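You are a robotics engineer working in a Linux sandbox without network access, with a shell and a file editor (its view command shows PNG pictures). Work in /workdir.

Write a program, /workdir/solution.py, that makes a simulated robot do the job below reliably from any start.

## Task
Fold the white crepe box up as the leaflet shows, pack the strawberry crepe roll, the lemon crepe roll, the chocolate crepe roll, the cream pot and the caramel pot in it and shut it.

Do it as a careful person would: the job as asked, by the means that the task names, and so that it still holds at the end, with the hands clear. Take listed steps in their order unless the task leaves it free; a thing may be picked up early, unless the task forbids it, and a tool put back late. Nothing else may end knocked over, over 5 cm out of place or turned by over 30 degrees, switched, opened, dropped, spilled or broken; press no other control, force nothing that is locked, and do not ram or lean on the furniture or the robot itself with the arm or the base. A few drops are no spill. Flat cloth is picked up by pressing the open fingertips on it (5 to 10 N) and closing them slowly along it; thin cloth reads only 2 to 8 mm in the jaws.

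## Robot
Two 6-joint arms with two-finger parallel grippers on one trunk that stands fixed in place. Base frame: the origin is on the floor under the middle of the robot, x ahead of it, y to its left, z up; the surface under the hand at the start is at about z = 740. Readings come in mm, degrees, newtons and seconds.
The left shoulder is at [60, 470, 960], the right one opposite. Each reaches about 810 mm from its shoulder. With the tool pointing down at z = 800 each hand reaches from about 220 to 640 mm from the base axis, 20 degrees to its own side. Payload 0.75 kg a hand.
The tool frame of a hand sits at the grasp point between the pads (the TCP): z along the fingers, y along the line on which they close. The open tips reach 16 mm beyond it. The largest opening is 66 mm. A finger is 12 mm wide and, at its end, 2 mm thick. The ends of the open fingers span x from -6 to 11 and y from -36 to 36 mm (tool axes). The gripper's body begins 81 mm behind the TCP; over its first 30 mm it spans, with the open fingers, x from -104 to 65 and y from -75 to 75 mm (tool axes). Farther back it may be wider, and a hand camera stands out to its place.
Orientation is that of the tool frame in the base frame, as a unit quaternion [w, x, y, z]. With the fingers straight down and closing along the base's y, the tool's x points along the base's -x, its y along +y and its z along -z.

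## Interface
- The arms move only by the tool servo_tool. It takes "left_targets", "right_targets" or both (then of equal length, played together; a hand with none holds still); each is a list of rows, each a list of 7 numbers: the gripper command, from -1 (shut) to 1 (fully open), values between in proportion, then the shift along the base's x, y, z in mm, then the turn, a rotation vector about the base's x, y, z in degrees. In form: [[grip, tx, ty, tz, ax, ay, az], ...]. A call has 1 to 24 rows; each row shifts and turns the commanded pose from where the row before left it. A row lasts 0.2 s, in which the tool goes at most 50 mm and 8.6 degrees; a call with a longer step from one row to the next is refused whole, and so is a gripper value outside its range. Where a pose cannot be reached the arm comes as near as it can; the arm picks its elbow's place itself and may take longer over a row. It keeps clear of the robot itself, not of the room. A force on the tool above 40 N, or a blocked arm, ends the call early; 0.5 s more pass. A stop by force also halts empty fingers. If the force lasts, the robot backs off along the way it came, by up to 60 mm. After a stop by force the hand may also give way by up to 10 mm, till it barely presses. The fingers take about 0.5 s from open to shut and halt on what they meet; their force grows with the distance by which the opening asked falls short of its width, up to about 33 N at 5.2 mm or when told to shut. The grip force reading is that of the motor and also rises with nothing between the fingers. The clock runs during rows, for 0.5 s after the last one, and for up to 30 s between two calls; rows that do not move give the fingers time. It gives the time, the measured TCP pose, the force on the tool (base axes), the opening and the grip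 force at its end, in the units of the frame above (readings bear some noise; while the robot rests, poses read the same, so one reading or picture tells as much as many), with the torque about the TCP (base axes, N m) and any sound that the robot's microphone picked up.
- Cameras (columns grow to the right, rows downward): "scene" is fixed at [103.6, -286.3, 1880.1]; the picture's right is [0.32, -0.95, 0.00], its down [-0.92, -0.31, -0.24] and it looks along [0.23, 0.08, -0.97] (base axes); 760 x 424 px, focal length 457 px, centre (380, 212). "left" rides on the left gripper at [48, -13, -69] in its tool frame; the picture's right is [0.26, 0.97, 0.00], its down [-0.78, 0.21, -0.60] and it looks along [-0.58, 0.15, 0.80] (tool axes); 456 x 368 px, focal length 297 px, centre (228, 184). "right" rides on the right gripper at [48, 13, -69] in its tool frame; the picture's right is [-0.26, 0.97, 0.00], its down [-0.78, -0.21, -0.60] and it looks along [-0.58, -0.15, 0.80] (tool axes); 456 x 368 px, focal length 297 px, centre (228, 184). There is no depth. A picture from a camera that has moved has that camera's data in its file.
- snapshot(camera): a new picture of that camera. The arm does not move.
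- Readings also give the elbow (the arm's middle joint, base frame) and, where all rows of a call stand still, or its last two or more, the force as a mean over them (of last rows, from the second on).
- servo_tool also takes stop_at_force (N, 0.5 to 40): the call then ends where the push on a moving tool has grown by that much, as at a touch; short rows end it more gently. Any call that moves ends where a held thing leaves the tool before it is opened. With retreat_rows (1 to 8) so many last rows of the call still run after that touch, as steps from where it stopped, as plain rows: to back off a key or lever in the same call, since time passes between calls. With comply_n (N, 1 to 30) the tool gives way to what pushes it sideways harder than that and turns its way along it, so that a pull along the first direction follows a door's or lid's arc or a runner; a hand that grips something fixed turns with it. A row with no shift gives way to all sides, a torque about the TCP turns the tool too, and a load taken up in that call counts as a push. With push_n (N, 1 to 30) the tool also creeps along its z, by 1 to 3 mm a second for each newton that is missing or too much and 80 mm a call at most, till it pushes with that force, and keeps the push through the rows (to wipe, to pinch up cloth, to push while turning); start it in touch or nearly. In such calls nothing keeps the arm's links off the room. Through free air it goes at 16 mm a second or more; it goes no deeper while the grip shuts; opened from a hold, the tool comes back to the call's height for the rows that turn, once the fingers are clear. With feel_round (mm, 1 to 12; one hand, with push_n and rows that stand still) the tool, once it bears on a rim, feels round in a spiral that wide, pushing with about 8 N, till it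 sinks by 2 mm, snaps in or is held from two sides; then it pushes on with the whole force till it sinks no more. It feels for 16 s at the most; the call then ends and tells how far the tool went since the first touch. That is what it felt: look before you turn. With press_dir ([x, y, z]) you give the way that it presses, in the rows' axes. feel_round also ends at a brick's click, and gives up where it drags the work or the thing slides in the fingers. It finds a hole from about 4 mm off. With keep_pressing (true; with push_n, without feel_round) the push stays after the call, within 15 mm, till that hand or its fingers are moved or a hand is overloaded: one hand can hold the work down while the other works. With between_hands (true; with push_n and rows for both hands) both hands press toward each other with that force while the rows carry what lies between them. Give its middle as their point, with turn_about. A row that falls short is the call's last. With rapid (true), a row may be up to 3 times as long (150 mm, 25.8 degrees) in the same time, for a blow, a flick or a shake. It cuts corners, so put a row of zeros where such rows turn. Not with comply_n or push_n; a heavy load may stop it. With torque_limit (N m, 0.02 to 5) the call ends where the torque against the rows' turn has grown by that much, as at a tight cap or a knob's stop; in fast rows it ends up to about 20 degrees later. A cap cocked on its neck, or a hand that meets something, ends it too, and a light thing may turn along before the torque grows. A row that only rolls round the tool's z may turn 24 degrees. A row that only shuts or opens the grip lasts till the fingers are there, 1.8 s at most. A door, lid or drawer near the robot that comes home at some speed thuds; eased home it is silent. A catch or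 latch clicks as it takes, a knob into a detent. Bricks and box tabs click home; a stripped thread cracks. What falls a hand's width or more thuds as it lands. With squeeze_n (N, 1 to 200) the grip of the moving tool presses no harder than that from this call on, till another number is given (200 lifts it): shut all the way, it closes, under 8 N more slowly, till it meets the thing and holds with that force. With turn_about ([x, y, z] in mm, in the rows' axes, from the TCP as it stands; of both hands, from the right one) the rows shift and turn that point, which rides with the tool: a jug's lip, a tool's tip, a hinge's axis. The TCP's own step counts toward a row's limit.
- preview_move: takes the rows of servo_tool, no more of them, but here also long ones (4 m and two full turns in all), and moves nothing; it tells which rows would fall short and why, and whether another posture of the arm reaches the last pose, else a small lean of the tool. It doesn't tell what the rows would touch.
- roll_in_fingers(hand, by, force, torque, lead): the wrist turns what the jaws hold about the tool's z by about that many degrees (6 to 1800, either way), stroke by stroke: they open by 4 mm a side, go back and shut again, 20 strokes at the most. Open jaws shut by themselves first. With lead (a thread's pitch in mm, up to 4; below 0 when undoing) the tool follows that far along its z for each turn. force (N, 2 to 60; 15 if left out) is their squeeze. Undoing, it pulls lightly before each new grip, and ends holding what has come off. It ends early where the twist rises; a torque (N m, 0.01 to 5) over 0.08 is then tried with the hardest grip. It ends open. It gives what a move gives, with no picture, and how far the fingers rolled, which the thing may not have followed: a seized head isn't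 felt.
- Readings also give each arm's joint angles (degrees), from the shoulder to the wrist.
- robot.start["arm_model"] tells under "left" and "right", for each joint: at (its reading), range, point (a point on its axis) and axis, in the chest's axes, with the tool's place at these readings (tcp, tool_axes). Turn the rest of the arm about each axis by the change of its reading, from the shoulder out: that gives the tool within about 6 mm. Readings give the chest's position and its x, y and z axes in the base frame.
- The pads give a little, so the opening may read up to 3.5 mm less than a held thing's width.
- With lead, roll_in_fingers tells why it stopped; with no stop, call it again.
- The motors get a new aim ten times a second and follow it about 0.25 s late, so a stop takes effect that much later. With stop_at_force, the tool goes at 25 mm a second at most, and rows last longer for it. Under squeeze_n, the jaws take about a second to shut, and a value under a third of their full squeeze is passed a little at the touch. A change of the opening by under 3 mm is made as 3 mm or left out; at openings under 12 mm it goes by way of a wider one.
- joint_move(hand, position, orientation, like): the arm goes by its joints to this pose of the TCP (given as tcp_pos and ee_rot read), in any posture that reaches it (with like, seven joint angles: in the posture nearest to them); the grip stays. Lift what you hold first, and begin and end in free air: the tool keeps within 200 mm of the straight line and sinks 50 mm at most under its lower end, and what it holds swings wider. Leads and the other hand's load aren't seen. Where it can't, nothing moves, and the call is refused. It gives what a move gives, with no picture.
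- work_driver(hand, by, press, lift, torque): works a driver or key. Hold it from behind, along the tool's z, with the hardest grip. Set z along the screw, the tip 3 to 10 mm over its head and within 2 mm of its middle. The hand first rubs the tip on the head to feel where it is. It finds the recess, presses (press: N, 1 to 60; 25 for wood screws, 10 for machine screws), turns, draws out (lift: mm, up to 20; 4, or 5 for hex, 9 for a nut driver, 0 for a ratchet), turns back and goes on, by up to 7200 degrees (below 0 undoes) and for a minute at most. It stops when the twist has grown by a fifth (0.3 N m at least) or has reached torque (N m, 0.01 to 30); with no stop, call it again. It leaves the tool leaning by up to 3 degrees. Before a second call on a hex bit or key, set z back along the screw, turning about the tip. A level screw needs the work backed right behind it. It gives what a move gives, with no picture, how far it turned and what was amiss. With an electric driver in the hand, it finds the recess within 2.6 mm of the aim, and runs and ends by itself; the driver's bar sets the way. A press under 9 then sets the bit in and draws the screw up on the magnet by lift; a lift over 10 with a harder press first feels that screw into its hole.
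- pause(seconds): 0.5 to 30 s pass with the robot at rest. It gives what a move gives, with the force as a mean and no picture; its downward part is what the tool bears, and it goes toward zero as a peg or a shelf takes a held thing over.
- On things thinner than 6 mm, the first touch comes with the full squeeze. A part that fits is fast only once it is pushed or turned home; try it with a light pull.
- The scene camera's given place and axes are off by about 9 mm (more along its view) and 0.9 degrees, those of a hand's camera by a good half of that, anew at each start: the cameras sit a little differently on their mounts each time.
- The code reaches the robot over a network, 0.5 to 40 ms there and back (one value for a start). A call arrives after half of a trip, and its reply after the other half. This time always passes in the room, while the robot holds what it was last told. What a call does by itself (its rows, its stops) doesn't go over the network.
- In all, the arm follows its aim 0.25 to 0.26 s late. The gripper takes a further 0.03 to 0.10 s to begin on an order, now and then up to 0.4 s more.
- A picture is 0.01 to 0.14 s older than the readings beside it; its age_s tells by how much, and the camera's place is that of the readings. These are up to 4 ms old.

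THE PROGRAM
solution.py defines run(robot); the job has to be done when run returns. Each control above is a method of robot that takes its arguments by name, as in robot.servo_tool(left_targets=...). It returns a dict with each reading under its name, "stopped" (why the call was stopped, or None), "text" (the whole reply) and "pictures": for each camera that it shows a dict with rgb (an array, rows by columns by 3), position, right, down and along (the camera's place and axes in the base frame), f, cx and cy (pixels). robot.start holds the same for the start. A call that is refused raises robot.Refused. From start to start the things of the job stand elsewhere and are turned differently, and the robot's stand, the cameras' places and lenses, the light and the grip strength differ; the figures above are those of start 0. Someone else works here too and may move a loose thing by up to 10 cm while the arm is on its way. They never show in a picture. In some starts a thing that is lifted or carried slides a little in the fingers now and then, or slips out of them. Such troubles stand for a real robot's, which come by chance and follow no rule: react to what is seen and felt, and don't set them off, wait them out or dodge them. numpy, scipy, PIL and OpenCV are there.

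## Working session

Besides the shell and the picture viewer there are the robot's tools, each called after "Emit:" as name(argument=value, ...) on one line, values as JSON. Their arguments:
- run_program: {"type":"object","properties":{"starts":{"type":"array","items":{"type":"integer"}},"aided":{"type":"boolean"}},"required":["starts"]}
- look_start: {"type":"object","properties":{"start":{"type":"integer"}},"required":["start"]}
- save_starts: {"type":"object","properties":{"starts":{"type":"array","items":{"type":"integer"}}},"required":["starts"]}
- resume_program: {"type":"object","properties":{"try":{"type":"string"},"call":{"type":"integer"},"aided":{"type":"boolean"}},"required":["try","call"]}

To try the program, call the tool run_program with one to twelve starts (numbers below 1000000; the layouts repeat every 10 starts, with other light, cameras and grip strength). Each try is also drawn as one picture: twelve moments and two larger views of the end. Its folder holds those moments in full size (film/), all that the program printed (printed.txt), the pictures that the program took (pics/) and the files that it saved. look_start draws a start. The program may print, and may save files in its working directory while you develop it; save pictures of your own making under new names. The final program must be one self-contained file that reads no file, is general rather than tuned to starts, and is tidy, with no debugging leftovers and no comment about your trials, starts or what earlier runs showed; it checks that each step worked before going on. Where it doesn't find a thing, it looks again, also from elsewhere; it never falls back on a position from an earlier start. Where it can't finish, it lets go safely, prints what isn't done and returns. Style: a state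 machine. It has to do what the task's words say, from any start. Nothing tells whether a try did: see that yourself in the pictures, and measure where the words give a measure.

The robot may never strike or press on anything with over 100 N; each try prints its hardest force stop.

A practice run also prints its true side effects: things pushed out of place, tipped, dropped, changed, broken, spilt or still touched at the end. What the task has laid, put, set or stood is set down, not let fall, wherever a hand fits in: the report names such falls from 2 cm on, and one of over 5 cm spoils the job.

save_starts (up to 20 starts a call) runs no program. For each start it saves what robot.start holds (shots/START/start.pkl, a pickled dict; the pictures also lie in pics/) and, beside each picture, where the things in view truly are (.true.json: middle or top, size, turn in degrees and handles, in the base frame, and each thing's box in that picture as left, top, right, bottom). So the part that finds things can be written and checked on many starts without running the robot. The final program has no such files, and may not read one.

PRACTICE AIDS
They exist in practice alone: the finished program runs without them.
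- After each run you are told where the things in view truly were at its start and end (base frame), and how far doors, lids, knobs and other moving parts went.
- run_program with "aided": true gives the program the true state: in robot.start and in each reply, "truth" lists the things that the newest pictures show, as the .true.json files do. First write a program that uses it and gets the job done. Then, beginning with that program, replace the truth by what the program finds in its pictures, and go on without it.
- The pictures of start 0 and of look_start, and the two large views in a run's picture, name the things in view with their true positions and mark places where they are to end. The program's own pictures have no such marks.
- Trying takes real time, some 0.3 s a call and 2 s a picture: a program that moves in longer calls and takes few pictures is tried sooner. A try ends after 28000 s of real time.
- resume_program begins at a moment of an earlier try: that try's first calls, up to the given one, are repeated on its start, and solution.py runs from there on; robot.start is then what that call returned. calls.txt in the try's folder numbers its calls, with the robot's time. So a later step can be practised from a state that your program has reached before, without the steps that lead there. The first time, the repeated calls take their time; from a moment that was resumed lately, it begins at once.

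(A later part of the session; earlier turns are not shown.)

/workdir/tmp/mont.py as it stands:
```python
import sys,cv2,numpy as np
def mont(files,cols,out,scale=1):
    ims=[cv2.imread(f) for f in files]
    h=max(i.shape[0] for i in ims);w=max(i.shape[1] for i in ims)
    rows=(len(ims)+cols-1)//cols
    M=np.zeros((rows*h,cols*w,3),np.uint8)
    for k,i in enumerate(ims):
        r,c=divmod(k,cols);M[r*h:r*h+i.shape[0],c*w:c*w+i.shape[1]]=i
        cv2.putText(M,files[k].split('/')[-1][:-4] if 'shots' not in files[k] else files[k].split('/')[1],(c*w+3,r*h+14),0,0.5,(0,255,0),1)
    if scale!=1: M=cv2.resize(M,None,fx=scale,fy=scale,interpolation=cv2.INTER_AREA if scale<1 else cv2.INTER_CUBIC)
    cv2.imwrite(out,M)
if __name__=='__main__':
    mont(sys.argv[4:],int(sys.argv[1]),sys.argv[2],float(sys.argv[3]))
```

```bash
cd /workdir; ls runs/003_start7 runs/003_start7/*/; head -c 3500 runs/003_start7/printed.txt; cat runs/003_start7/calls.txt | cut -c1-200; python3 tmp/mont.py 3 tmp/m1.png 1.3 runs/003_start7/pics/*_left.png
```

```text
runs/003_start7:
calls.txt
film
film.png
pics
printed.txt
solution.py

runs/003_start7/film/:
00_0s.png
01_0s.png
02_3s.png
03_3s.png
04_3s.png
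05_3s.png
06_8s.png
07_8s.png
08_8s.png
09_8s.png
10_11s.png
11_11s.png

runs/003_start7/pics/:
000_left.json
000_left.png
000_right.json
000_right.png
000_scene.json
000_scene.png
002_scene.json
002_scene.png
004_left.json
004_left.png
006_left.json
006_left.png
009_left.json
009_left.png
011_left.json
011_left.png
013_left.json
013_left.png
/workdir/runs/003_start7 ['.link', 'solution.py', 'printed.txt', 'pics'] True
['Refused', 'start']
{'left': ([330, 480, 1050], array([[-1.,  0.,  0.],
       [ 0.,  1.,  0.],
       [ 0.,  0., -1.]])), 'right': ([330, -480, 1050], array([[-1.,  0.,  0.],
       [ 0.,  1.,  0.],
       [ 0.,  0., -1.]]))} 3.1150362491607666
t: 2.6
left_tcp_pos: [330.2, 479.6, 1050.6]
left_ee_rot: [-0.01, -0.002, 1.0, -0.007]
left_force: [2.5, 0.3, -2.7]
left_ft_torque: [0.09, -0.13, 0.03]
left_opening: 66.0
left_grasp_force: 0.0
left_joint angles: [-2.6, -16.0, 0.0, 108.8, 0.8, 88.4, -2.4]
left_elbow: [34.9, 468.9, 1265.2]
right_tcp_pos: [330.6, -478.0, 1050.7]
right_ee_rot: [-0.004, 0.002, 1.0, 0.006]
right_force: [2.7, -0.8, -3.2]
right_ft_torque: [-0.11, -0.24, -0.01]
right_opening: 66.0
right_grasp_force: 0.0
right_joint angles: [-2.2, -16.4, 0.0, 109.1, 0.7, 87.8, -2.1]
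right_elbow: [32.9, -468.9, 1265.0]
left joints allow a turn about the tool's z of: [170.0, -170.0]
right joints allow a turn about the tool's z of: [170.0, -170.0]
chest position: [0.1, -0.1, 960.1]
chest axes: [[1.0, 0.0, 0.0], [0.0, 1.0, 0.0], [0.0, 0.0, 1.0]]
['stopped', 'text', 't', 'left_tcp_pos', 'left_ee_rot', 'left_force', 'left_ft_torque', 'left_opening', 'left_grasp_force', 'left_joint angles', 'left_elbow', 'right_tcp_pos', 'right_ee_rot', 'right_force', 'right_ft_torque', 'right_opening', 'right_grasp_force', 'right_joint angles', 'right_elbow', "left joints allow a turn about the tool's z of", "right joints allow a turn about the tool's z of", 'chest position', 'chest axes', 'truth', 'pictures'] []
{'left': ([520, 100, 1000], array([[-0.90630779,  0.        ,  0.42261826],
       [ 0.        ,  1.        ,  0.        ],
       [-0.42261826,  0.        , -0.90630779]]))} 3.448509931564331
t: 5.3
left_tcp_pos: [517.0, 100.8, 997.9]
left_ee_rot: [0.211, 0.004, 0.978, -0.002]
left_force: [-8.6, 8.8, -3.1]
left_ft_torque: [-0.07, 0.01, -0.01]
left_opening: 66.0
left_grasp_force: 0.2
left_joint angles: [44.5, 36.4, 0.0, 51.0, -17.1, 75.2, 45.9]
left_elbow: [221.2, 312.0, 1166.0]
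right_tcp_pos: [330.3, -478.0, 1051.1]
right_ee_rot: [-0.004, -0.001, 1.0, 0.007]
right_force: [2.8, -0.1, -2.3]
right_ft_torque: [-0.09, -0.17, -0.03]
right_opening: 66.0
right_grasp_force: 0.0
right_joint angles: [-2.3, -16.4, 0.0, 109.0, 0.8, 87.9, -2.4]
right_elbow: [32.0, -469.0, 1264.9]
left joints allow a turn about the tool's z of: [220.0, -130.0]
chest position: [0.1, -0.1, 960.1]
chest axes: [[1.0, 0.0, 0.0], [0.0, 1.0, 0.0], [0.0, 0.0, 1.0]]
['stopped', 'text', 't', 'left_tcp_pos', 'left_ee_rot', 'left_force', 'left_ft_torque', 'left_opening', 'left_grasp_force', 'left_joint angles', 'left_elbow', 'right_tcp_pos', 'right_ee_rot', 'right_force', 'right_ft_torque', 'right_opening', 'right_grasp_force', 'right_joint angles', 'right_elbow', "left joints allow a turn about the tool's z of", 'chest position', 'chest axes', 'truth', 'pictures'] []
{'left': ([580, 30, 950], array([[-0.90630779,  0.        ,  0.42261826],
       [ 0.        ,  1.        ,  0.        ],
       [-0.42261826,  0.        , -0.90630779]]))} 1.6639256477355957
t: 6.3
left_tcp_pos: [551.8, 65.5, 975.8]
left_ee_rot: [0.219, 0.0, 0.976, -0.002]
left_force: [-3.9, 4.4, 0.7]
left_ft_torque: [-0.05, -0.2, -0.03]
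left_opening: 66.0
left_grasp_force: 0.1
left_joint angles: [44.8, 57.9, 0.0, 15.2, -17.4, 88.3, 42.5]
left_elbow: [263.1, 269.0, 1068.9]
left hand out of reach, approached as far as the arm can: row 2 (row 2: the arm i1 2.6 s servo_tool
2 2.6 s snapshot
3 5.3 s servo_tool
4 5.3 s snapshot
5 6.3 s servo_tool
6 6.3 s snapshot
7 7.8 s servo_tool
8 7.9 s snapshot
9 9.8 s servo_tool
10 9.8 s snapshot
11 11.0 s servo_tool
12 11.0 s snapshot
```

View /workdir/tmp/m1.png

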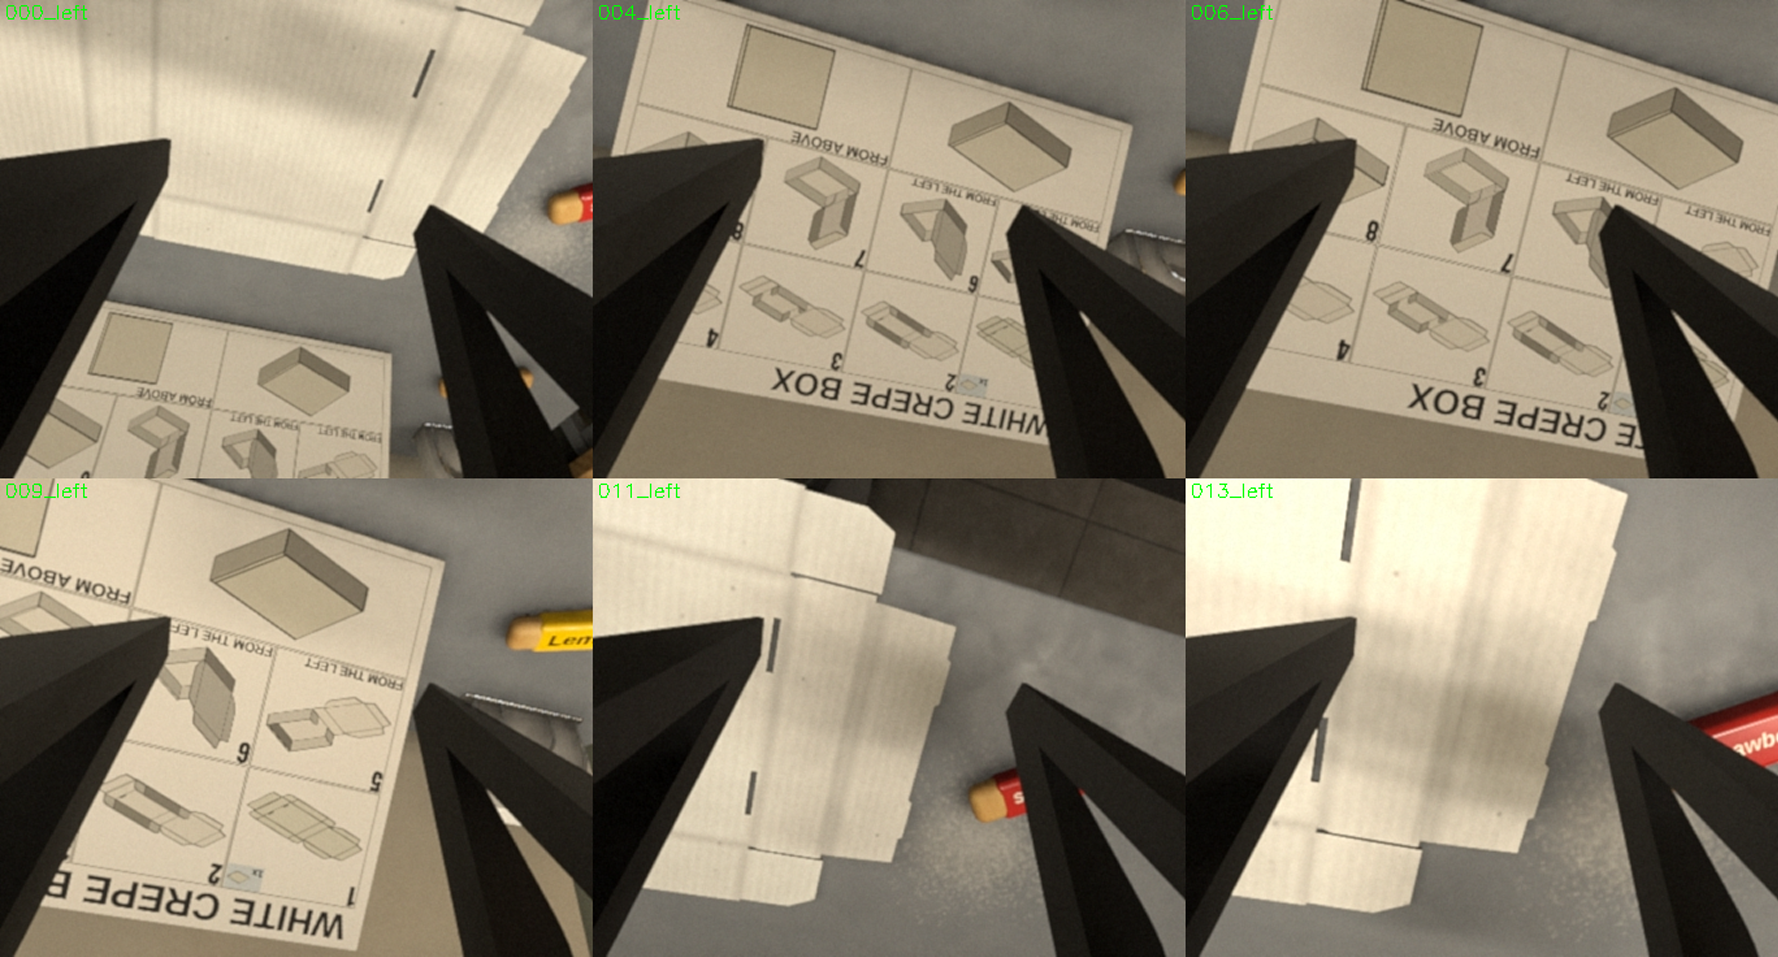

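View /workdir/runs/003_start7/film.png

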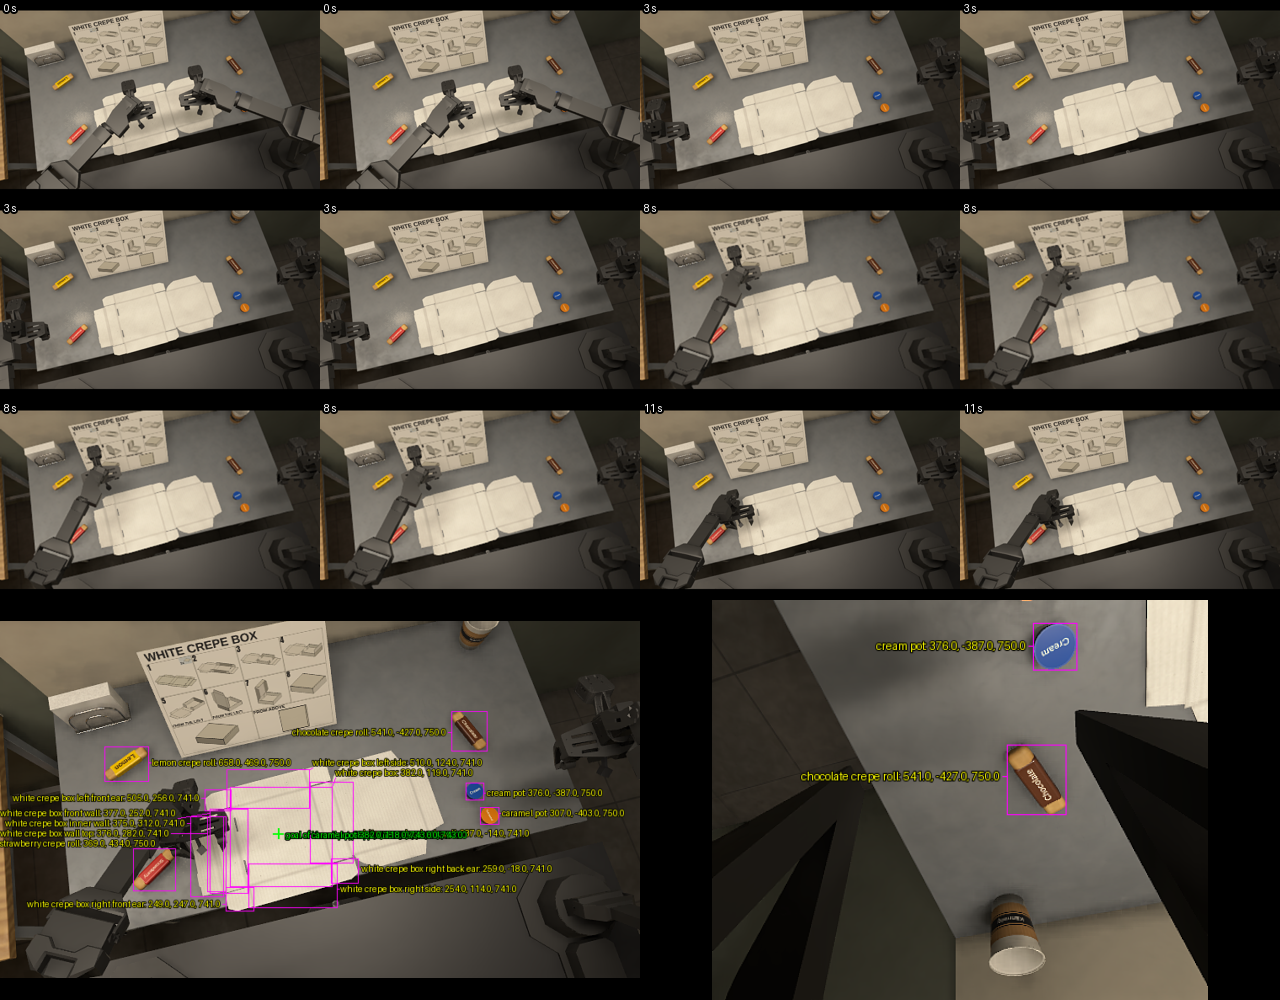

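```bash
cd /workdir; python3 - <<'E'
import cv2,numpy as np
a=cv2.imread('runs/003_start7/pics/009_left.png')[::-1,::-1]
b=cv2.imread('runs/003_start7/pics/006_left.png')[::-1,::-1]
c=cv2.imread('runs/003_start7/pics/004_left.png')[::-1,::-1]
A=cv2.resize(a[20:260,130:420],None,fx=3.2,fy=3.2,interpolation=cv2.INTER_LANCZOS4)
B=cv2.resize(b[40:280,130:420],None,fx=3.2,fy=3.2,interpolation=cv2.INTER_LANCZOS4)
cv2.imwrite('tmp/m1.png',np.hstack([A,B]))
E
grep -n "out of reach" runs/003_start7/printed.txt
```

```text
66:left hand out of reach, approached as far as the arm can: row 2 (row 2: the arm is stretched; short by 16.0 mm and 0.0 degrees)
78:['stopped', 'text', 't', 'left_tcp_pos', 'left_ee_rot', 'left_force', 'left_ft_torque', 'left_opening', 'left_grasp_force', 'left_joint angles', 'left_elbow', 'left hand out of reach, approached as far as the arm can', 'right_tcp_pos', 'right_ee_rot', 'right_force', 'right_ft_torque', 'right_opening', 'right_grasp_force', 'right_joint angles', 'right_elbow', "left joints allow a turn about the tool's z of", 'chest position', 'chest axes', 'truth', 'pictures'] []
```

View /workdir/tmp/m1.png

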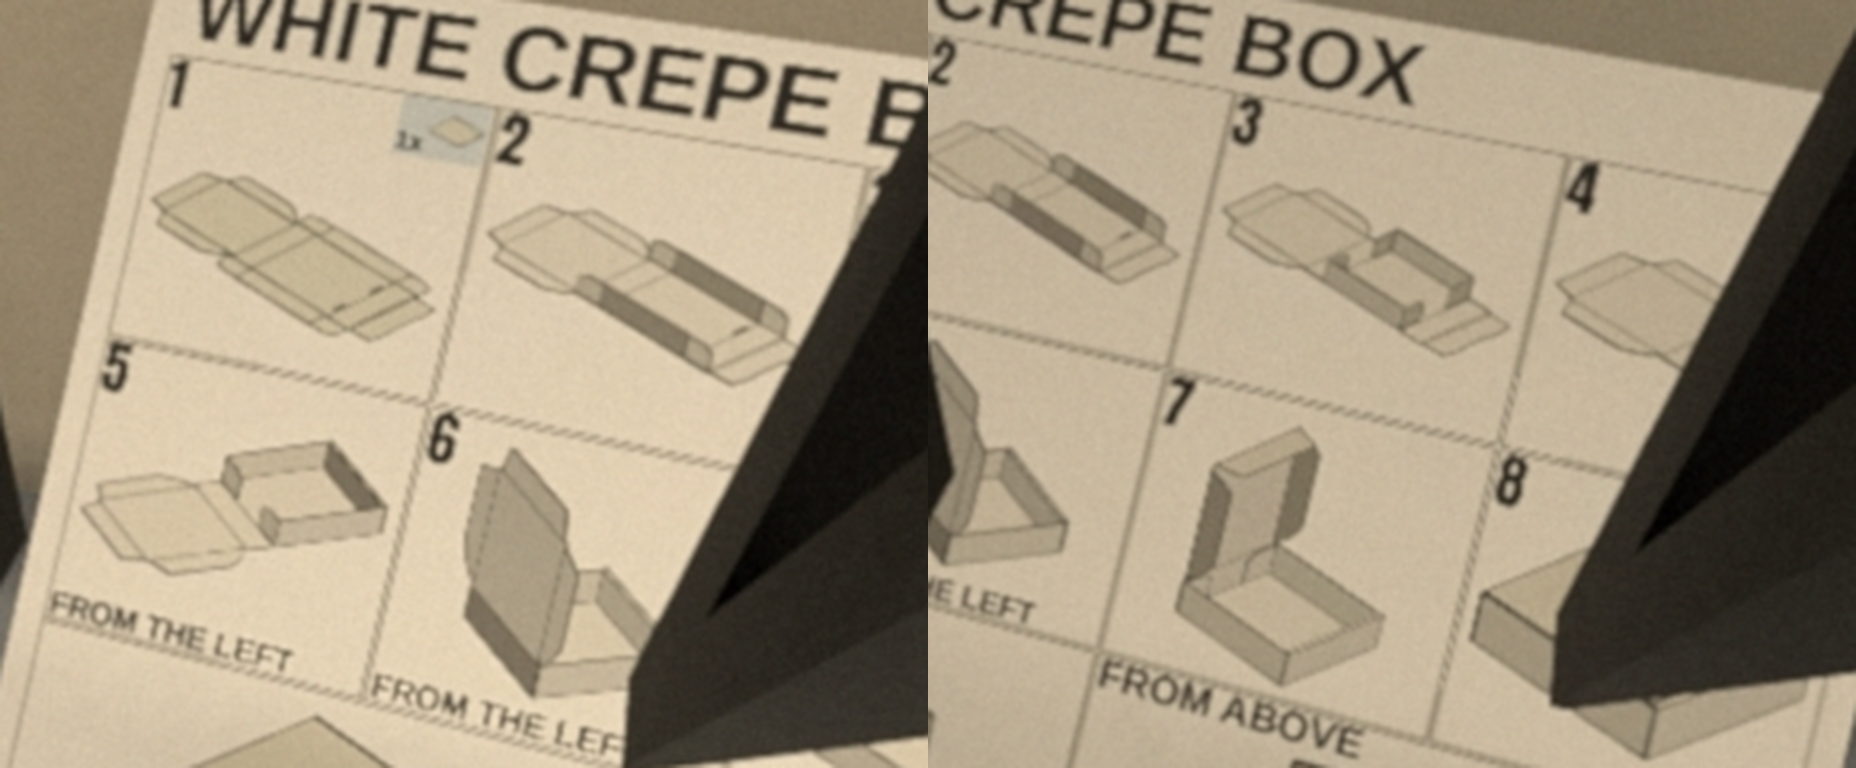

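```bash
cd /workdir; which gcc g++ cc clang; python3 -c "
import numpy,scipy,cv2,PIL;print(numpy.__version__,scipy.__version__,cv2.__version__,PIL.__version__)
import pkgutil;print([m.name for m in pkgutil.iter_modules() if 'site-packages' in m.module_finder.path])"
python3 - <<'E'
import pickle,numpy as np
from scipy.spatial.transform import Rotation as Rot
for s in (0,1,5,12):
  d=pickle.load(open(f'shots/{s}/start.pkl','rb'))
  for h in ('left','right'):
    m=d['arm_model'][h]
    P=np.array(m['point']);A=np.array(m['axis']);at=np.array(m['at'])
    tcp=np.array(m['tcp']);R=np.array(m['tool_axes']).T
    P=np.vstack([P,tcp])
    for j in range(7):
        if j==2: continue
        r=Rot.from_rotvec(-np.radians(at[j])*A[j]/np.linalg.norm(A[j])).as_matrix()
        P[j+1:]=(P[j+1:]-P[j])@r.T+P[j]; A[j+1:]=A[j+1:]@r.T; R=r@R
    print(s,h,np.round(P,1).tolist(),np.round(A,2).tolist(),np.round(R,2).tolist(),d['chest position'])
  print({c:(p['f'],p['rgb'].shape) for c,p in d['pictures'].items()})
E
```

```text
2.3.5 1.16.1 4.12.0 12.3.0
['OpenGL', 'PIL', 'absl', 'etils', 'fsspec', 'glfw', 'importlib_resources', 'mujoco', 'numpy', 'scipy', 'typing_extensions', 'zipp']
0 left [[60.0, 470.0, -48.0], [60.0, 470.0, 0.0], [60.0, 470.0, 0.0], [119.5, 470.0, 300.0], [119.5, 470.0, 500.0], [119.5, 470.0, 600.0], [119.5, 470.0, 704.8], [119.4, 470.0, 799.8]] [[0.0, 0.0, -1.0], [0.0, 1.0, 0.0], [0.0, 0.0, 0.0], [0.0, 1.0, 0.0], [-0.0, 0.0, -1.0], [0.0, 1.0, 0.0], [-0.0, -0.0, -1.0]] [[1.0, 0.0, -0.0], [-0.0, 1.0, 0.0], [0.0, -0.0, 1.0]] [-0.1, 0.0, 960.0]
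0 right [[60.0, -470.0, -48.1], [60.0, -470.0, 0.0], [60.0, -470.0, 0.0], [119.5, -470.0, 300.0], [119.5, -470.0, 500.0], [119.5, -470.0, 600.0], [119.5, -470.0, 704.8], [119.4, -470.0, 799.9]] [[0.0, 0.0, 1.0], [0.0, 1.0, 0.0], [0.0, 0.0, 0.0], [0.0, 1.0, 0.0], [-0.0, -0.0, 1.0], [0.0, 1.0, -0.0], [-0.0, -0.0, 1.0]] [[1.0, -0.0, -0.0], [0.0, 1.0, -0.0], [0.0, -0.0, 1.0]] [-0.1, 0.0, 960.0]
{'scene': (457.2, (424, 760, 3)), 'right': (296.8, (368, 456, 3)), 'left': (296.8, (368, 456, 3))}
1 left [[60.0, 470.0, -48.0], [60.0, 470.0, 0.0], [60.0, 470.0, 0.0], [119.5, 470.1, 300.0], [119.6, 470.0, 500.0], [119.6, 470.0, 600.0], [119.5, 470.0, 704.8], [119.5, 470.0, 799.8]] [[0.0, 0.0, -1.0], [-0.0, 1.0, 0.0], [0.0, 0.0, 0.0], [-0.0, 1.0, -0.0], [-0.0, 0.0, -1.0], [0.0, 1.0, -0.0], [0.0, -0.0, -1.0]] [[1.0, 0.0, -0.0], [-0.0, 1.0, 0.0], [0.0, -0.0, 1.0]] [-0.1, -0.0, 960.2]
1 right [[60.0, -470.0, -48.0], [60.0, -470.0, 0.0], [60.0, -470.0, 0.0], [119.6, -470.0, 300.0], [119.5, -470.0, 499.9], [119.5, -470.0, 600.0], [119.5, -469.9, 704.7], [119.4, -470.0, 799.7]] [[0.0, 0.0, 1.0], [-0.0, 1.0, 0.0], [0.0, 0.0, 0.0], [-0.0, 1.0, 0.0], [-0.0, -0.0, 1.0], [0.0, 1.0, -0.0], [-0.0, 0.0, 1.0]] [[1.0, -0.0, -0.0], [0.0, 1.0, 0.0], [0.0, -0.0, 1.0]] [-0.1, -0.0, 960.2]
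{'scene': (366.5, (424, 760, 3)), 'right': (296.8, (368, 456, 3)), 'left': (296.8, (368, 456, 3))}
5 left [[60.0, 470.0, -48.0], [60.0, 470.0, 0.0], [60.0, 470.0, 0.0], [119.5, 470.0, 300.0], [119.5, 470.0, 500.0], [119.5, 470.0, 600.0], [119.5, 470.0, 704.8], [119.4, 470.0, 799.8]] [[0.0, 0.0, -1.0], [0.0, 1.0, 0.0], [0.0, 0.0, 0.0], [0.0, 1.0, -0.0], [-0.0, -0.0, -1.0], [0.0, 1.0, 0.0], [0.0, -0.0, -1.0]] [[1.0, 0.0, -0.0], [-0.0, 1.0, 0.0], [0.0, -0.0, 1.0]] [-0.1, 0.2, 960.1]
5 right [[60.0, -470.0, -48.0], [60.0, -470.0, 0.0], [60.0, -470.0, 0.0], [119.5, -470.0, 300.0], [119.5, -469.9, 500.1], [119.5, -470.0, 600.0], [119.4, -470.0, 704.8], [119.3, -470.0, 799.7]] [[0.0, 0.0, 1.0], [-0.0, 1.0, 0.0], [0.0, 0.0, 0.0], [-0.0, 1.0, 0.0], [-0.0, -0.0, 1.0], [-0.0, 1.0, 0.0], [-0.0, -0.0, 1.0]] [[1.0, -0.0, -0.0], [0.0, 1.0, -0.0], [0.0, 0.0, 1.0]] [-0.1, 0.2, 960.1]
{'scene': (582.5, (424, 760, 3)), 'right': (296.8, (368, 456, 3)), 'left': (296.8, (368, 456, 3))}
12 left [[60.0, 470.0, -48.1], [60.0, 470.0, 0.0], [60.0, 470.0, 0.0], [119.6, 470.1, 300.0], [119.6, 470.0, 500.0], [119.6, 470.0, 600.0], [119.6, 470.0, 704.7], [119.5, 470.1, 799.7]] [[0.0, 0.0, -1.0], [-0.0, 1.0, 0.0], [0.0, 0.0, 0.0], [-0.0, 1.0, -0.0], [-0.0, -0.0, -1.0], [0.0, 1.0, 0.0], [-0.0, 0.0, -1.0]] [[1.0, 0.0, -0.0], [-0.0, 1.0, -0.0], [0.0, 0.0, 1.0]] [-0.1, 0.1, 960.0]
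12 right [[60.0, -470.0, -48.0], [60.0, -470.0, 0.0], [60.0, -470.0, 0.0], [119.6, -470.0, 300.0], [119.6, -470.0, 500.0], [119.7, -470.0, 600.1], [119.8, -470.0, 704.8], [119.6, -470.0, 799.8]] [[0.0, 0.0, 1.0], [0.0, 1.0, 0.0], [0.0, 0.0, 0.0], [0.0, 1.0, -0.0], [0.0, -0.0, 1.0], [0.0, 1.0, 0.0], [0.0, 0.0, 1.0]] [[1.0, -0.0, -0.0], [0.0, 1.0, 0.0], [0.0, -0.0, 1.0]] [-0.1, 0.1, 960.0]
{'scene': (582.5, (424, 760, 3)), 'right': (296.8, (368, 456, 3)), 'left': (296.8, (368, 456, 3))}which: no gcc in (/usr/local/sbin:/usr/local/bin:/usr/sbin:/usr/bin:/sbin:/bin)
which: no g++ in (/usr/local/sbin:/usr/local/bin:/usr/sbin:/usr/bin:/sbin:/bin)
which: no cc in (/usr/local/sbin:/usr/local/bin:/usr/sbin:/usr/bin:/sbin:/bin)
which: no clang in (/usr/local/sbin:/usr/local/bin:/usr/sbin:/usr/bin:/sbin:/bin)
```

```bash
cd /workdir; mkdir -p dev; cat > dev/lib.py <<'E'
import numpy as np, time, json, pickle
from scipy.spatial.transform import Rotation as Rot
np.set_printoptions(precision=1,suppress=True,linewidth=200)
def q2R(q): return Rot.from_quat([q[1],q[2],q[3],q[0]]).as_matrix()
def R2q(R):
    q=Rot.from_matrix(R).as_quat(); return [q[3],q[0],q[1],q[2]]
DOWN=np.diag([-1.,1,-1])
def rot(ax,a):
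    ax=np.array(ax,float); return Rot.from_rotvec(np.radians(a)*ax/np.linalg.norm(ax)).as_matrix()
def rx(a): return rot([1,0,0],a)
def ry(a): return rot([0,1,0],a)
def rz(a): return rot([0,0,1],a)
def V(*a): return np.array(a,float)
def unit(v): v=np.array(v,float); return v/np.linalg.norm(v)
def rv(R): return np.degrees(Rot.from_matrix(R).as_rotvec())
SH={'left':V(60,470,960),'right':V(60,-470,960)}
SG={'left':-1,'right':1}
def fk(h,q):
    s=SG[h]; q=list(q)
    R=rz(s*q[0])@ry(q[1]); e=SH[h]+R@V(59.5,0,300)
    R=R@ry(q[3]); w=e+R@V(0,0,300)
    R=R@rz(s*q[4])@ry(q[5])@rz(s*q[6])
    return w+R@V(0,0,199.8),R,e,w
def ik(h,p,R,flip=False):
    s=SG[h]; w=np.array(p)-199.8*R[:,2]-SH[h]
    a=np.degrees(np.arctan2(w[1],w[0])); r=np.hypot(w[0],w[1]); L=np.hypot(59.5,300); d=np.linalg.norm(w)
    c=(d*d-L*L-300*300)/(2*L*300)
    if c>1: return None
    off=np.degrees(np.arctan2(59.5,300)); el=np.degrees(np.arccos(c))
    q2=np.degrees(np.arctan2(r,w[2])-np.arctan2(300*np.sin(np.radians(el)),L+300*c))-off
    q4=el+off
    M=(rz(a)@ry(q2+q4)).T@R
    e=Rot.from_matrix(M).as_euler('ZYZ',degrees=True)
    if flip: e=V(e[0]+180,-e[1],e[2]+180)
    e=(e+180)%360-180
    return V(s*a,q2,0,q4,s*e[0],e[1],s*e[2])
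def frame(z,y):
    z=unit(z); y=np.array(y,float); y=unit(y-z*(y@z)); return np.column_stack([np.cross(y,z),y,z])
class Bot:
    def __init__(s,robot):
        s.r=robot; s.last=robot.start
        s.cmd={h:[np.array(s.last[h+'_tcp_pos']),q2R(s.last[h+'_ee_rot'])] for h in SH}
        s.g={h:(1. if s.last[h+'_opening']>60 else -1. if s.last[h+'_opening']<6 else s.last[h+'_opening']/33-1) for h in SH}
    def pos(s,h): return np.array(s.last[h+'_tcp_pos'])
    def R(s,h): return q2R(s.last[h+'_ee_rot'])
    def F(s,h): return np.array(s.last[h+'_force'])
    def rows(s,h,wps,v,w):
        out=[];p,R=s.cmd[h]
        for p2,R2 in wps:
            p2=np.array(p2,float); R2=R if R2 is None else R2
            n=max(1,int(np.ceil(np.linalg.norm(p2-p)/v-1e-6)),int(np.ceil(np.linalg.norm(rv(R2@R.T))/w-1e-6)))
            out+=[[float(s.g[h]),*map(float,(p2-p)/n),*map(float,rv(R2@R.T)/n)]]*n
            p,R=p2,R2
        s.cmd[h]=[p,R]
        return out
    def go(s,v=40,w=8,hold=0,left=None,right=None,**kw):
        rows={}
        for h,wp in (('left',left),('right',right)):
            if wp is None: continue
            rows[h]=s.rows(h,wp if isinstance(wp,list) else [wp],v,w)
        n=max(len(r) for r in rows.values())+hold
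        for h in rows: rows[h]+=[[float(s.g[h]),0,0,0,0,0,0]]*(n-len(rows[h]))
        for i in range(0,n,24):
            s.last=s.r.servo_tool(**{h+'_targets':r[i:i+24] for h,r in rows.items()},**kw)
            bad=[(k,s.last[k]) for k in s.last if 'reach' in k or 'sound' in k or 'heard' in k]
            if bad: print('!!',bad)
            if s.last['stopped'] or any('reach' in k for k,_ in bad):
                print('STOP',s.last['stopped'])
                for h in rows: s.cmd[h]=[s.pos(h),s.R(h)]
                break
        return s.last
    def by(s,h,d,**kw): return s.go(**{h:(s.cmd[h][0]+np.array(d),None)},**kw)
    def grip(s,h,g,n=3,**kw):
        s.g[h]=g; s.last=s.r.servo_tool(**{h+'_targets':[[g,0,0,0,0,0,0]]*n},**kw)
    def snap(s,*cams):
        for c in cams: r=s.r.snapshot(camera=c); s.last=r if 'left_tcp_pos' in r else {**s.last,**r}
        return r['pictures'][c]
    def show(s,h,tag=''):
        print(tag,h,'t',s.last['t'],'cmd',s.cmd[h][0],'err',s.pos(h)-s.cmd[h][0],'rerr',rv(s.R(h)@s.cmd[h][1].T),'F',s.F(h),'op',s.last[h+'_opening'])
    def truth(s): return {t['name'].replace('white crepe box ','').replace('white crepe ',''):t for t in s.last.get('truth',[])}
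    def ang(s,tag=''):
        T=s.truth()
        print(tag,'box',(T['box']['centre'],T['box']['yaw'],T['box']['tilt']) if 'box' in T else None,{k:t['now'] for k,t in T.items() if 'now' in t})
E
cat > solution.py <<'E'
import sys; sys.path.insert(0,'/workdir/dev')
from lib import *
def run(robot):
    b=Bot(robot)
    print(type(robot.start['truth']), str(robot.start['truth'])[:300])
    b.go(left=([330,480,1050],DOWN),right=([330,-480,1050],DOWN))
    r=robot.snapshot(camera='scene'); print(list(r)); print(r['text']); pickle.dump(r,open('a.pkl','wb'))
    b.go(left=([400,100,900],DOWN)); b.show('left')
    for i in range(3):
        b.by('left',[0,0,0]); b.show('left','zero')
    b.snap('left'); pickle.dump(b.last,open('b.pkl','wb'))
    for i in range(6):
        b.by('left',[0,2,0]); b.show('left','y+2')
    for i in range(6):
        b.by('left',[0,-2,0]); b.show('left','y-2')
    for i in range(5):
        b.by('left',[0,0,-2]); b.show('left','z-2')
    for i in range(5):
        b.by('left',[0,0,2]); b.show('left','z+2')
    # photograph the left fingers with the right camera
    b.go(right=([380,-80,900],rx(60)@DOWN@rz(-90)))
    b.snap('right','scene')
    b.go(left=([400,100,900],DOWN@rz(90)))
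    b.snap('right')
    b.grip('left',-1)
    b.snap('right','left')
    b.go(left=([400,100,900],DOWN))
    b.snap('right')
    b.go(left=([400,100,790],DOWN)); b.show('left')
    for i in range(22):
        b.by('left',[0,0,-3]); b.show('left','z-3')
    b.snap('right','left')
    for i in range(8):
        b.by('left',[0,0,3]); b.show('left','z+3')
E
```

```text
(no output)
```

Emit:
run_program(starts=[7], aided=true)

```text
start 7: the program ran to its end; ended at 58 s after 72 calls; force stops 1, the hardest at 40 N; side effects: none; picture: runs/004_start7/film.png
truly, at the start (base frame, mm): white crepe box middle [382.0, 119.0, 741.0], turned -178.0 degrees; strawberry crepe roll middle [369.0, 434.0, 750.0], turned 124.0 degrees; white crepe box inside top [382.0, 118.0, 743.0], turned -178.0 degrees; lemon crepe roll middle [658.0, 469.0, 750.0], turned 116.0 degrees; chocolate crepe roll middle [541.0, -427.0, 750.0], turned -160.0 degrees; cream pot middle [376.0, -387.0, 750.0], turned -77.0 degrees; caramel pot middle [307.0, -403.0, 750.0], turned -171.0 degrees; white crepe box right lid wing middle [274.0, -150.0, 741.0], turned to 0.0 degrees (shut 90.0, open 0.0); white crepe box lid middle [392.0, -142.0, 741.0], turned to 0.0 degrees (shut 90.0, open 0.0); white crepe box right side middle [254.0, 114.0, 741.0], turned to 0.0 degrees (shut 90.0, open 0.0); white crepe box back wall middle [387.0, -14.0, 741.0], turned to -0.0 degrees (shut 90.0, open 0.0); white crepe box right back ear middle [259.0, -18.0, 741.0], turned to 0.0 degrees (shut 90.0, open 0.0); white crepe box front wall middle [377.0, 252.0, 741.0], turned to -0.0 degrees (shut 90.0, open 0.0); white crepe box right front ear middle [249.0, 247.0, 741.0], turned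 to -0.0 degrees (shut 90.0, open 0.0); white crepe box lid flap middle [397.0, -265.0, 741.0], turned to 0.0 degrees (shut 90.0, open 0.0); white crepe box wall top middle [376.0, 282.0, 741.0], turned to -0.0 degrees (shut 90.0, open 0.0)
truly, at the end (base frame, mm): white crepe box middle [388.0, 114.0, 741.0], turned -178.0 degrees; strawberry crepe roll middle [369.0, 434.0, 750.0], turned 124.0 degrees; white crepe box inside top [388.0, 112.0, 743.0], turned -178.0 degrees; lemon crepe roll middle [658.0, 469.0, 750.0], turned 116.0 degrees; chocolate crepe roll middle [541.0, -427.0, 750.0], turned -160.0 degrees; cream pot middle [376.0, -387.0, 750.0], turned -77.0 degrees; caramel pot middle [307.0, -403.0, 750.0], turned -171.0 degrees; white crepe box left side middle [516.0, 118.0, 742.0], turned to 0.1 degrees (shut 90.0, open 0.0); white crepe box back wall middle [393.0, -20.0, 742.0], turned to 0.0 degrees (shut 90.0, open 0.0); white crepe box right side middle [260.0, 109.0, 742.0], turned to 0.0 degrees (shut 90.0, open 0.0); white crepe box front wall middle [383.0, 247.0, 742.0], turned to 0.1 degrees (shut 90.0, open 0.0); white crepe box left back ear middle [520.0, -14.0, 742.0], turned to 0.1 degrees (shut 90.0, open 0.0); white crepe box lid middle [397.0, -148.0, 742.0], turned to -0.0 degrees (shut 90.0, open 0.0); white crepe box wall top middle [382.0, 277.0, 742.0], turned to 0.0 degrees (shut 90.0, open 0.0); white crepe box right back ear middle [265.0, -23.0, 742.0], turned to 0.0 degrees (shut 90.0, open 0.0); white crepe box left front ear middle [511.0, 251.0, 742.0], turned to 0.1 degrees (shut 90.0, open 0.0)
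truly, parts that move: white crepe box right lid wing turns from 90 (shut) to 0 (open) degrees: 0 at the start, 0 to 0 on the way, 0 at the end; white crepe box lid turns from 90 (shut) to 0 (open) degrees: 0 at the start, 0 to 0 on the way, -0 at the end; white crepe box right side turns from 90 (shut) to 0 (open) degrees: 0 at the start, 0 to 0 on the way, 0 at the end; white crepe box back wall turns from 90 (shut) to 0 (open) degrees: -0 at the start, -0 to 0.1 on the way, 0 at the end; white crepe box right back ear turns from 90 (shut) to 0 (open) degrees: 0 at the start, 0 to 0 on the way, 0 at the end; white crepe box front wall turns from 90 (shut) to 0 (open) degrees: -0 at the start, -0 to 0.1 on the way, 0.1 at the end; white crepe box right front ear turns from 90 (shut) to 0 (open) degrees: -0 at the start, -0 to -0 on the way, -0 at the end; white crepe box lid flap turns from 90 (shut) to 0 (open) degrees: 0 at the start, 0 to 0 on the way, 0 at the end
400. 100. 763.] err [0.4 2.5 5.1] rerr [-0.6 -0.5 -0.1] F [ 0.9 -0.8  1.5] op 0.0
z-3 left t 43.1 cmd [400. 100. 760.] err [-0.1  2.6  4.8] rerr [-0.5 -0.3 -0.1] F [-0.9  2.   2.3] op 0.0
z-3 left t 43.9 cmd [400. 100. 757.] err [-0.5  3.2  3.9] rerr [-0.5 -0.2 -0.1] F [-1.6  2.9  3. ] op 0.0
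z-3 left t 44.6 cmd [400. 100. 754.] err [-0.4  3.   4.4] rerr [-0.5 -0.2 -0.1] F [-1.5  1.3  3.2] op 0.0
z-3 left t 45.3 cmd [400. 100. 751.] err [-0.3  2.8  6.8] rerr [-0.5 -0.3 -0.1] F [-4.   4.7  9.4] op 0.0
z-3 left t 46.0 cmd [400. 100. 748.] err [0.1 2.4 9.7] rerr [-0.6 -0.3 -0.1] F [-4.2  3.7 12.7] op 0.0
z-3 left t 46.8 cmd [400. 100. 745.] err [ 0.7  1.9 12.6] rerr [-0.7 -0.5 -0.1] F [-6.6  7.6 16.6] op 0.0
z-3 left t 47.5 cmd [400. 100. 742.] err [ 1.3  1.  15.8] rerr [-0.9 -0.7 -0.1] F [-7.4  9.  20.2] op 0.0
z-3 left t 48.2 cmd [400. 100. 739.] err [ 2.7 -0.4 18.7] rerr [-1.1 -0.9 -0.1] F [-8.7  9.4 22. ] op 0.0
z-3 left t 49.0 cmd [400. 100. 736.] err [ 3.2 -1.4 21.7] rerr [-1.3 -1.  -0.2] F [-8.6  9.8 25.9] op 0.0
z-3 left t 49.7 cmd [400. 100. 733.] err [ 3.7 -1.8 24.7] rerr [-1.5 -1.3 -0.2] F [-10.7  11.6  29.6] op 0.0
z-3 left t 50.4 cmd [400. 100. 730.] err [ 4.7 -2.7 27.8] rerr [-1.7 -1.4 -0.2] F [-11.3  11.4  31.5] op 0.0
STOP stopped in row 1 (left hand): the force on the tool passed its limit at 40 N (the readings are from after the stop); the commanded pose is now the measured one
z-3 left t 51.4 cmd [404.6  96.1 758.5] err [0. 0. 0.] rerr [0. 0. 0.] F [-2.   3.3 -0.5] op 0.0
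z-3 left t 52.1 cmd [404.6  96.1 755.5] err [ 0.3 -0.2  3. ] rerr [-0.  -0.1  0. ] F [-1.5  0.8  2.6] op 0.0
z+3 left t 52.9 cmd [404.6  96.1 758.5] err [ 0.3 -0.2 -0.1] rerr [-0.  -0.1  0. ] F [ 0.8 -1.3 -0.3] op 0.0
z+3 left t 53.6 cmd [404.6  96.1 761.5] err [-0.4  0.7 -3.5] rerr [0.2 0.1 0. ] F [ 2.1 -2.6 -2.3] op 0.0
z+3 left t 54.4 cmd [404.6  96.1 764.5] err [-1.2  1.6 -6.3] rerr [0.5 0.3 0. ] F [ 1.8 -2.3 -3.5] op 0.0
z+3 left t 55.1 cmd [404.6  96.1 767.5] err [-2.2  2.7 -9.3] rerr [ 0.7  0.6 -0. ] F [ 2.4 -3.2 -4.9] op 0.0
z+3 left t 55.8 cmd [404.6  96.1 770.5] err [ -2.7   3.6 -11.6] rerr [ 0.9  0.8 -0. ] F [ 3.3 -4.3 -5.9] op 0.0
z+3 left t 56.5 cmd [404.6  96.1 773.5] err [ -2.7   3.3 -11.3] rerr [ 1.   0.8 -0. ] F [ 3.1 -3.1 -6.5] op 0.0
z+3 left t 57.3 cmd [404.6  96.1 776.5] err [ -3.1   3.8 -12.5] rerr [ 1.1  0.9 -0. ] F [ 1.4 -2.1 -5.9] op 0.0
z+3 left t 58.0 cmd [404.6  96.1 779.5] err [ -2.9   3.5 -12.3] rerr [ 0.9  0.8 -0. ] F [ 2.8 -3.  -6.5] op 0.0
```

```bash
cd /workdir; R=runs/004_start7; head -c 5500 $R/printed.txt; ls $R/pics/*.png; python3 tmp/mont.py 3 tmp/m1.png 1.3 $(ls $R/pics/*_right.png | tail -n +2) $(ls $R/pics/*_left.png | tail -n 1)
```

```text
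<class 'list'> [{'name': 'white crepe box', 'centre': [382.0, 119.0, 741.0], 'size': [203.0, 213.0, 3.0], 'yaw': -178.0, 'tilt': 0, 'foot_top_z': [740.0, 743.0]}, {'name': 'strawberry crepe roll', 'centre': [369.0, 434.0, 750.0], 'size': [120.0, 32.0, 21.0], 'yaw': 124.0, 'tilt': 0, 'foot_top_z': [740.0, 761.0]}, 
['stopped', 'text', 'taken', 'truth', 'pictures']
taken
 left t 5.3 cmd [400. 100. 900.] err [-2.9  2.9  0.8] rerr [-0.2  0.  -0.2] F [-6.4  7.1 -1. ] op 66.0
zero left t 6.1 cmd [400. 100. 900.] err [-2.4  2.1  1.1] rerr [-0.2  0.  -0.1] F [-6.8  7.9 -0.7] op 66.0
zero left t 6.8 cmd [400. 100. 900.] err [-2.3  2.1  1.1] rerr [-0.2  0.  -0.1] F [-7.6  6.4 -0.1] op 66.0
zero left t 7.5 cmd [400. 100. 900.] err [-2.2  2.   1.1] rerr [-0.2  0.  -0.1] F [-6.4  6.6 -0.9] op 66.0
y+2 left t 8.3 cmd [400. 102. 900.] err [-2.2  0.   1.1] rerr [-0.2  0.  -0.1] F [-0.4  0.4  1.5] op 66.0
y+2 left t 9.0 cmd [400. 104. 900.] err [-1.5  0.1  0.1] rerr [-0.1  0.1  0. ] F [ 3.2 -3.9  0.6] op 66.0
y+2 left t 9.7 cmd [400. 106. 900.] err [-2.   0.4 -2.1] rerr [0.1 0.3 0. ] F [ 4.7 -6.1  0.8] op 66.0
y+2 left t 10.5 cmd [400. 108. 900.] err [-1.3  0.7 -4.7] rerr [0.3 0.5 0. ] F [ 6.4 -8.3 -1. ] op 66.0
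y+2 left t 11.2 cmd [400. 110. 900.] err [-1.7  0.6 -6.6] rerr [0.3 0.6 0. ] F [ 7.5 -8.8 -1.4] op 66.0
y+2 left t 11.9 cmd [400. 112. 900.] err [-2.   0.7 -8.5] rerr [0.6 0.8 0. ] F [  9.  -10.4  -1.4] op 66.0
y-2 left t 12.7 cmd [400. 110. 900.] err [-1.7  3.6 -8.6] rerr [0.6 0.8 0. ] F [ 2.7 -3.5 -3.6] op 66.0
y-2 left t 13.4 cmd [400. 108. 900.] err [-0.8  4.2 -6.8] rerr [0.3 0.6 0.1] F [-1.   2.7 -3.9] op 66.0
y-2 left t 14.1 cmd [400. 106. 900.] err [-0.3  3.8 -3.9] rerr [0.2 0.5 0.1] F [-3.   3.7 -1.8] op 66.0
y-2 left t 14.8 cmd [400. 104. 900.] err [-0.4  3.3 -0.6] rerr [0.  0.2 0. ] F [-5.4  6.1 -1.9] op 66.0
y-2 left t 15.6 cmd [400. 102. 900.] err [-0.4  3.9  0.7] rerr [-0.1  0.1  0. ] F [-4.8  6.8 -0.4] op 66.0
y-2 left t 16.3 cmd [400. 100. 900.] err [-0.6  3.   1.8] rerr [-0.2  0.   0. ] F [-7.   6.9 -1.2] op 66.0
z-2 left t 17.0 cmd [400. 100. 898.] err [-0.6  3.1  2.9] rerr [-0.2  0.   0. ] F [-3.9  5.5  0.5] op 66.0
z-2 left t 17.8 cmd [400. 100. 896.] err [0.  2.3 4.1] rerr [-0.3 -0.1  0. ] F [-2.3  1.6  1.7] op 66.0
z-2 left t 18.5 cmd [400. 100. 894.] err [0.4 1.8 4.7] rerr [-0.3 -0.2  0. ] F [-1.1  1.6  2.2] op 66.0
z-2 left t 19.2 cmd [400. 100. 892.] err [0.8 1.4 6.2] rerr [-0.5 -0.3  0. ] F [ 1.1 -0.6  2.7] op 66.0
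z-2 left t 20.0 cmd [400. 100. 890.] err [1.  1.1 5.8] rerr [-0.5 -0.3  0. ] F [ 0.3 -0.8  3.9] op 66.0
z+2 left t 20.7 cmd [400. 100. 892.] err [0.2 1.9 2.8] rerr [-0.3 -0.2  0. ] F [ 2.3 -1.8  2.1] op 66.0
z+2 left t 21.4 cmd [400. 100. 894.] err [0.  2.1 0.7] rerr [-0.3 -0.1  0. ] F [-1.   2.  -0.4] op 66.0
z+2 left t 22.1 cmd [400. 100. 896.] err [-0.9  3.  -1.3] rerr [0.  0.1 0. ] F [-4.5  4.9 -0.9] op 66.0
z+2 left t 22.9 cmd [400. 100. 898.] err [-1.   3.1 -2.4] rerr [0.1 0.3 0. ] F [-3.9  6.  -2. ] op 66.0
z+2 left t 23.6 cmd [400. 100. 900.] err [-1.5  3.6 -4.3] rerr [0.3 0.5 0. ] F [-3.6  4.2 -2.6] op 66.0
 left t 35.8 cmd [400. 100. 790.] err [1.1 2.3 5.7] rerr [-0.5 -0.3 -0.1] F [ 0.6 -1.2  2.7] op 0.0
z-3 left t 36.6 cmd [400. 100. 787.] err [1.1 2.5 5.6] rerr [-0.6 -0.3 -0.1] F [ 0.6 -0.6  3.2] op 0.0
z-3 left t 37.3 cmd [400. 100. 784.] err [1.1 2.1 5.8] rerr [-0.5 -0.3 -0.1] F [0.  0.2 3. ] op 0.0
z-3 left t 38.0 cmd [400. 100. 781.] err [1.2 2.1 5.7] rerr [-0.6 -0.3 -0.1] F [ 2.  -0.1  3.3] op 0.0
z-3 left t 38.8 cmd [400. 100. 778.] err [1.1 1.8 5.6] rerr [-0.5 -0.3 -0.1] F [-0.9  0.4  2.7] op 0.0
z-3 left t 39.5 cmd [400. 100. 775.] err [0.6 1.5 6.1] rerr [-0.6 -0.3 -0.1] F [ 0.6 -1.5  2.8] op 0.0
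z-3 left t 40.2 cmd [400. 100. 772.] err [0.6 2.1 5.3] rerr [-0.6 -0.3 -0.1] F [ 1.8 -0.1  3.3] op 0.0
z-3 left t 40.9 cmd [400. 100. 769.] err [0.  2.5 4.4] rerr [-0.3 -0.2 -0.1] F [-1.7  2.   3.3] op 0.0
z-3 left t 41.7 cmd [400. 100. 766.] err [0.3 2.  4.3] rerr [-0.5 -0.3 -0.1] F [0.5 0.6 2.8] op 0.0
z-3 left t 42.4 cmd [400. 100. 763.] err [0.4 2.5 5.1] rerr [-0.6 -0.5 -0.1] F [ 0.9 -0.8  1.5] op 0.0
z-3 left t 43.1 cmd [400. 100. 760.] err [-0.1  2.6  4.8] rerr [-0.5 -0.3 -0.1] F [-0.9  2.   2.3] op 0.0
z-3 left t 43.9 cmd [400. 100. 757.] err [-0.5  3.2  3.9] rerr [-0.5 -0.2 -0.1] F [-1.6  2.9  3. ] op 0.0
z-3 left t 44.6 cmd [400. 100. 754.] err [-0.4  3.   4.4] rerr [-0.5 -0.2 -0.1] F [-1.5  1.3  3.2] op 0.0
z-3 left t 45.3 cmd [400. 100. 751.] err [-0.3  2.8  6.8] rerr [-0.5 -0.3 -0.1] F [-4.   4.7  9.4] op 0.0
z-3 left t 46.0 cmd [400. 100. 748.] err [0.1 2.4 9.7] rerr [-0.6 -0.3 -0.1] F [-4.2  3.7 12.7] op 0.0
z-3 left t 46.8 cmd [400. 100. 745.] err [ 0.7  1.9 12.6] rerr [-0.7 -0.5 -0.1] F [-6.6  7.6 16.6] op 0.0
z-3 left t 47.5 cmd [400. 100. 742.] err [ 1.3  1.  15.8] rerr [-0.9 -0.7 -0.1] F [-7.4  9.  20.2] op 0.0
z-3 left t 48.2 cmd [400. 100. 739.] err [ 2.7 -0.4 18.7] rerr [-1.1 -0.9 -0.1] F [-8.7  9.4 22. ] op 0.0
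z-3 left t 49.0 cmd [400. 100. 736.] err [ 3.2 -1.4 21.7] rerr [-1.3 -1.  -0.2] F [-8.6  9.8 25.9] op 0.0
z-3 left t 49.7 cmd [400. 100. 733.] err [ 3.7 -1.8 24.7] rerr [-1.5 -1.3 -0.2] F [-10.7  11.6  29.6] op 0.0
z-3 left t 50.4 cmd [400. 100. 730.] err [ 4.7 -2.7 27.8] rerr [-1.7 -1.4 -0.2] F [-11.3  11.4  31.5] op 0.0
STOP stopped in row 1 (left hand): the force on the tool passed its limit at 40 N (the readings are from after the stop); the commanded pose is now the measured one
z-3 left t 51.4 cmd [404.6  96.1 758.5] err [0runs/004_start7/pics/000_left.png
runs/004_start7/pics/000_right.png
runs/004_start7/pics/000_scene.png
runs/004_start7/pics/002_scene.png
runs/004_start7/pics/007_left.png
runs/004_start7/pics/035_right.png
runs/004_start7/pics/036_scene.png
runs/004_start7/pics/038_right.png
runs/004_start7/pics/040_right.png
runs/004_start7/pics/041_left.png
runs/004_start7/pics/044_right.png
runs/004_start7/pics/071_right.png
runs/004_start7/pics/072_left.png
```

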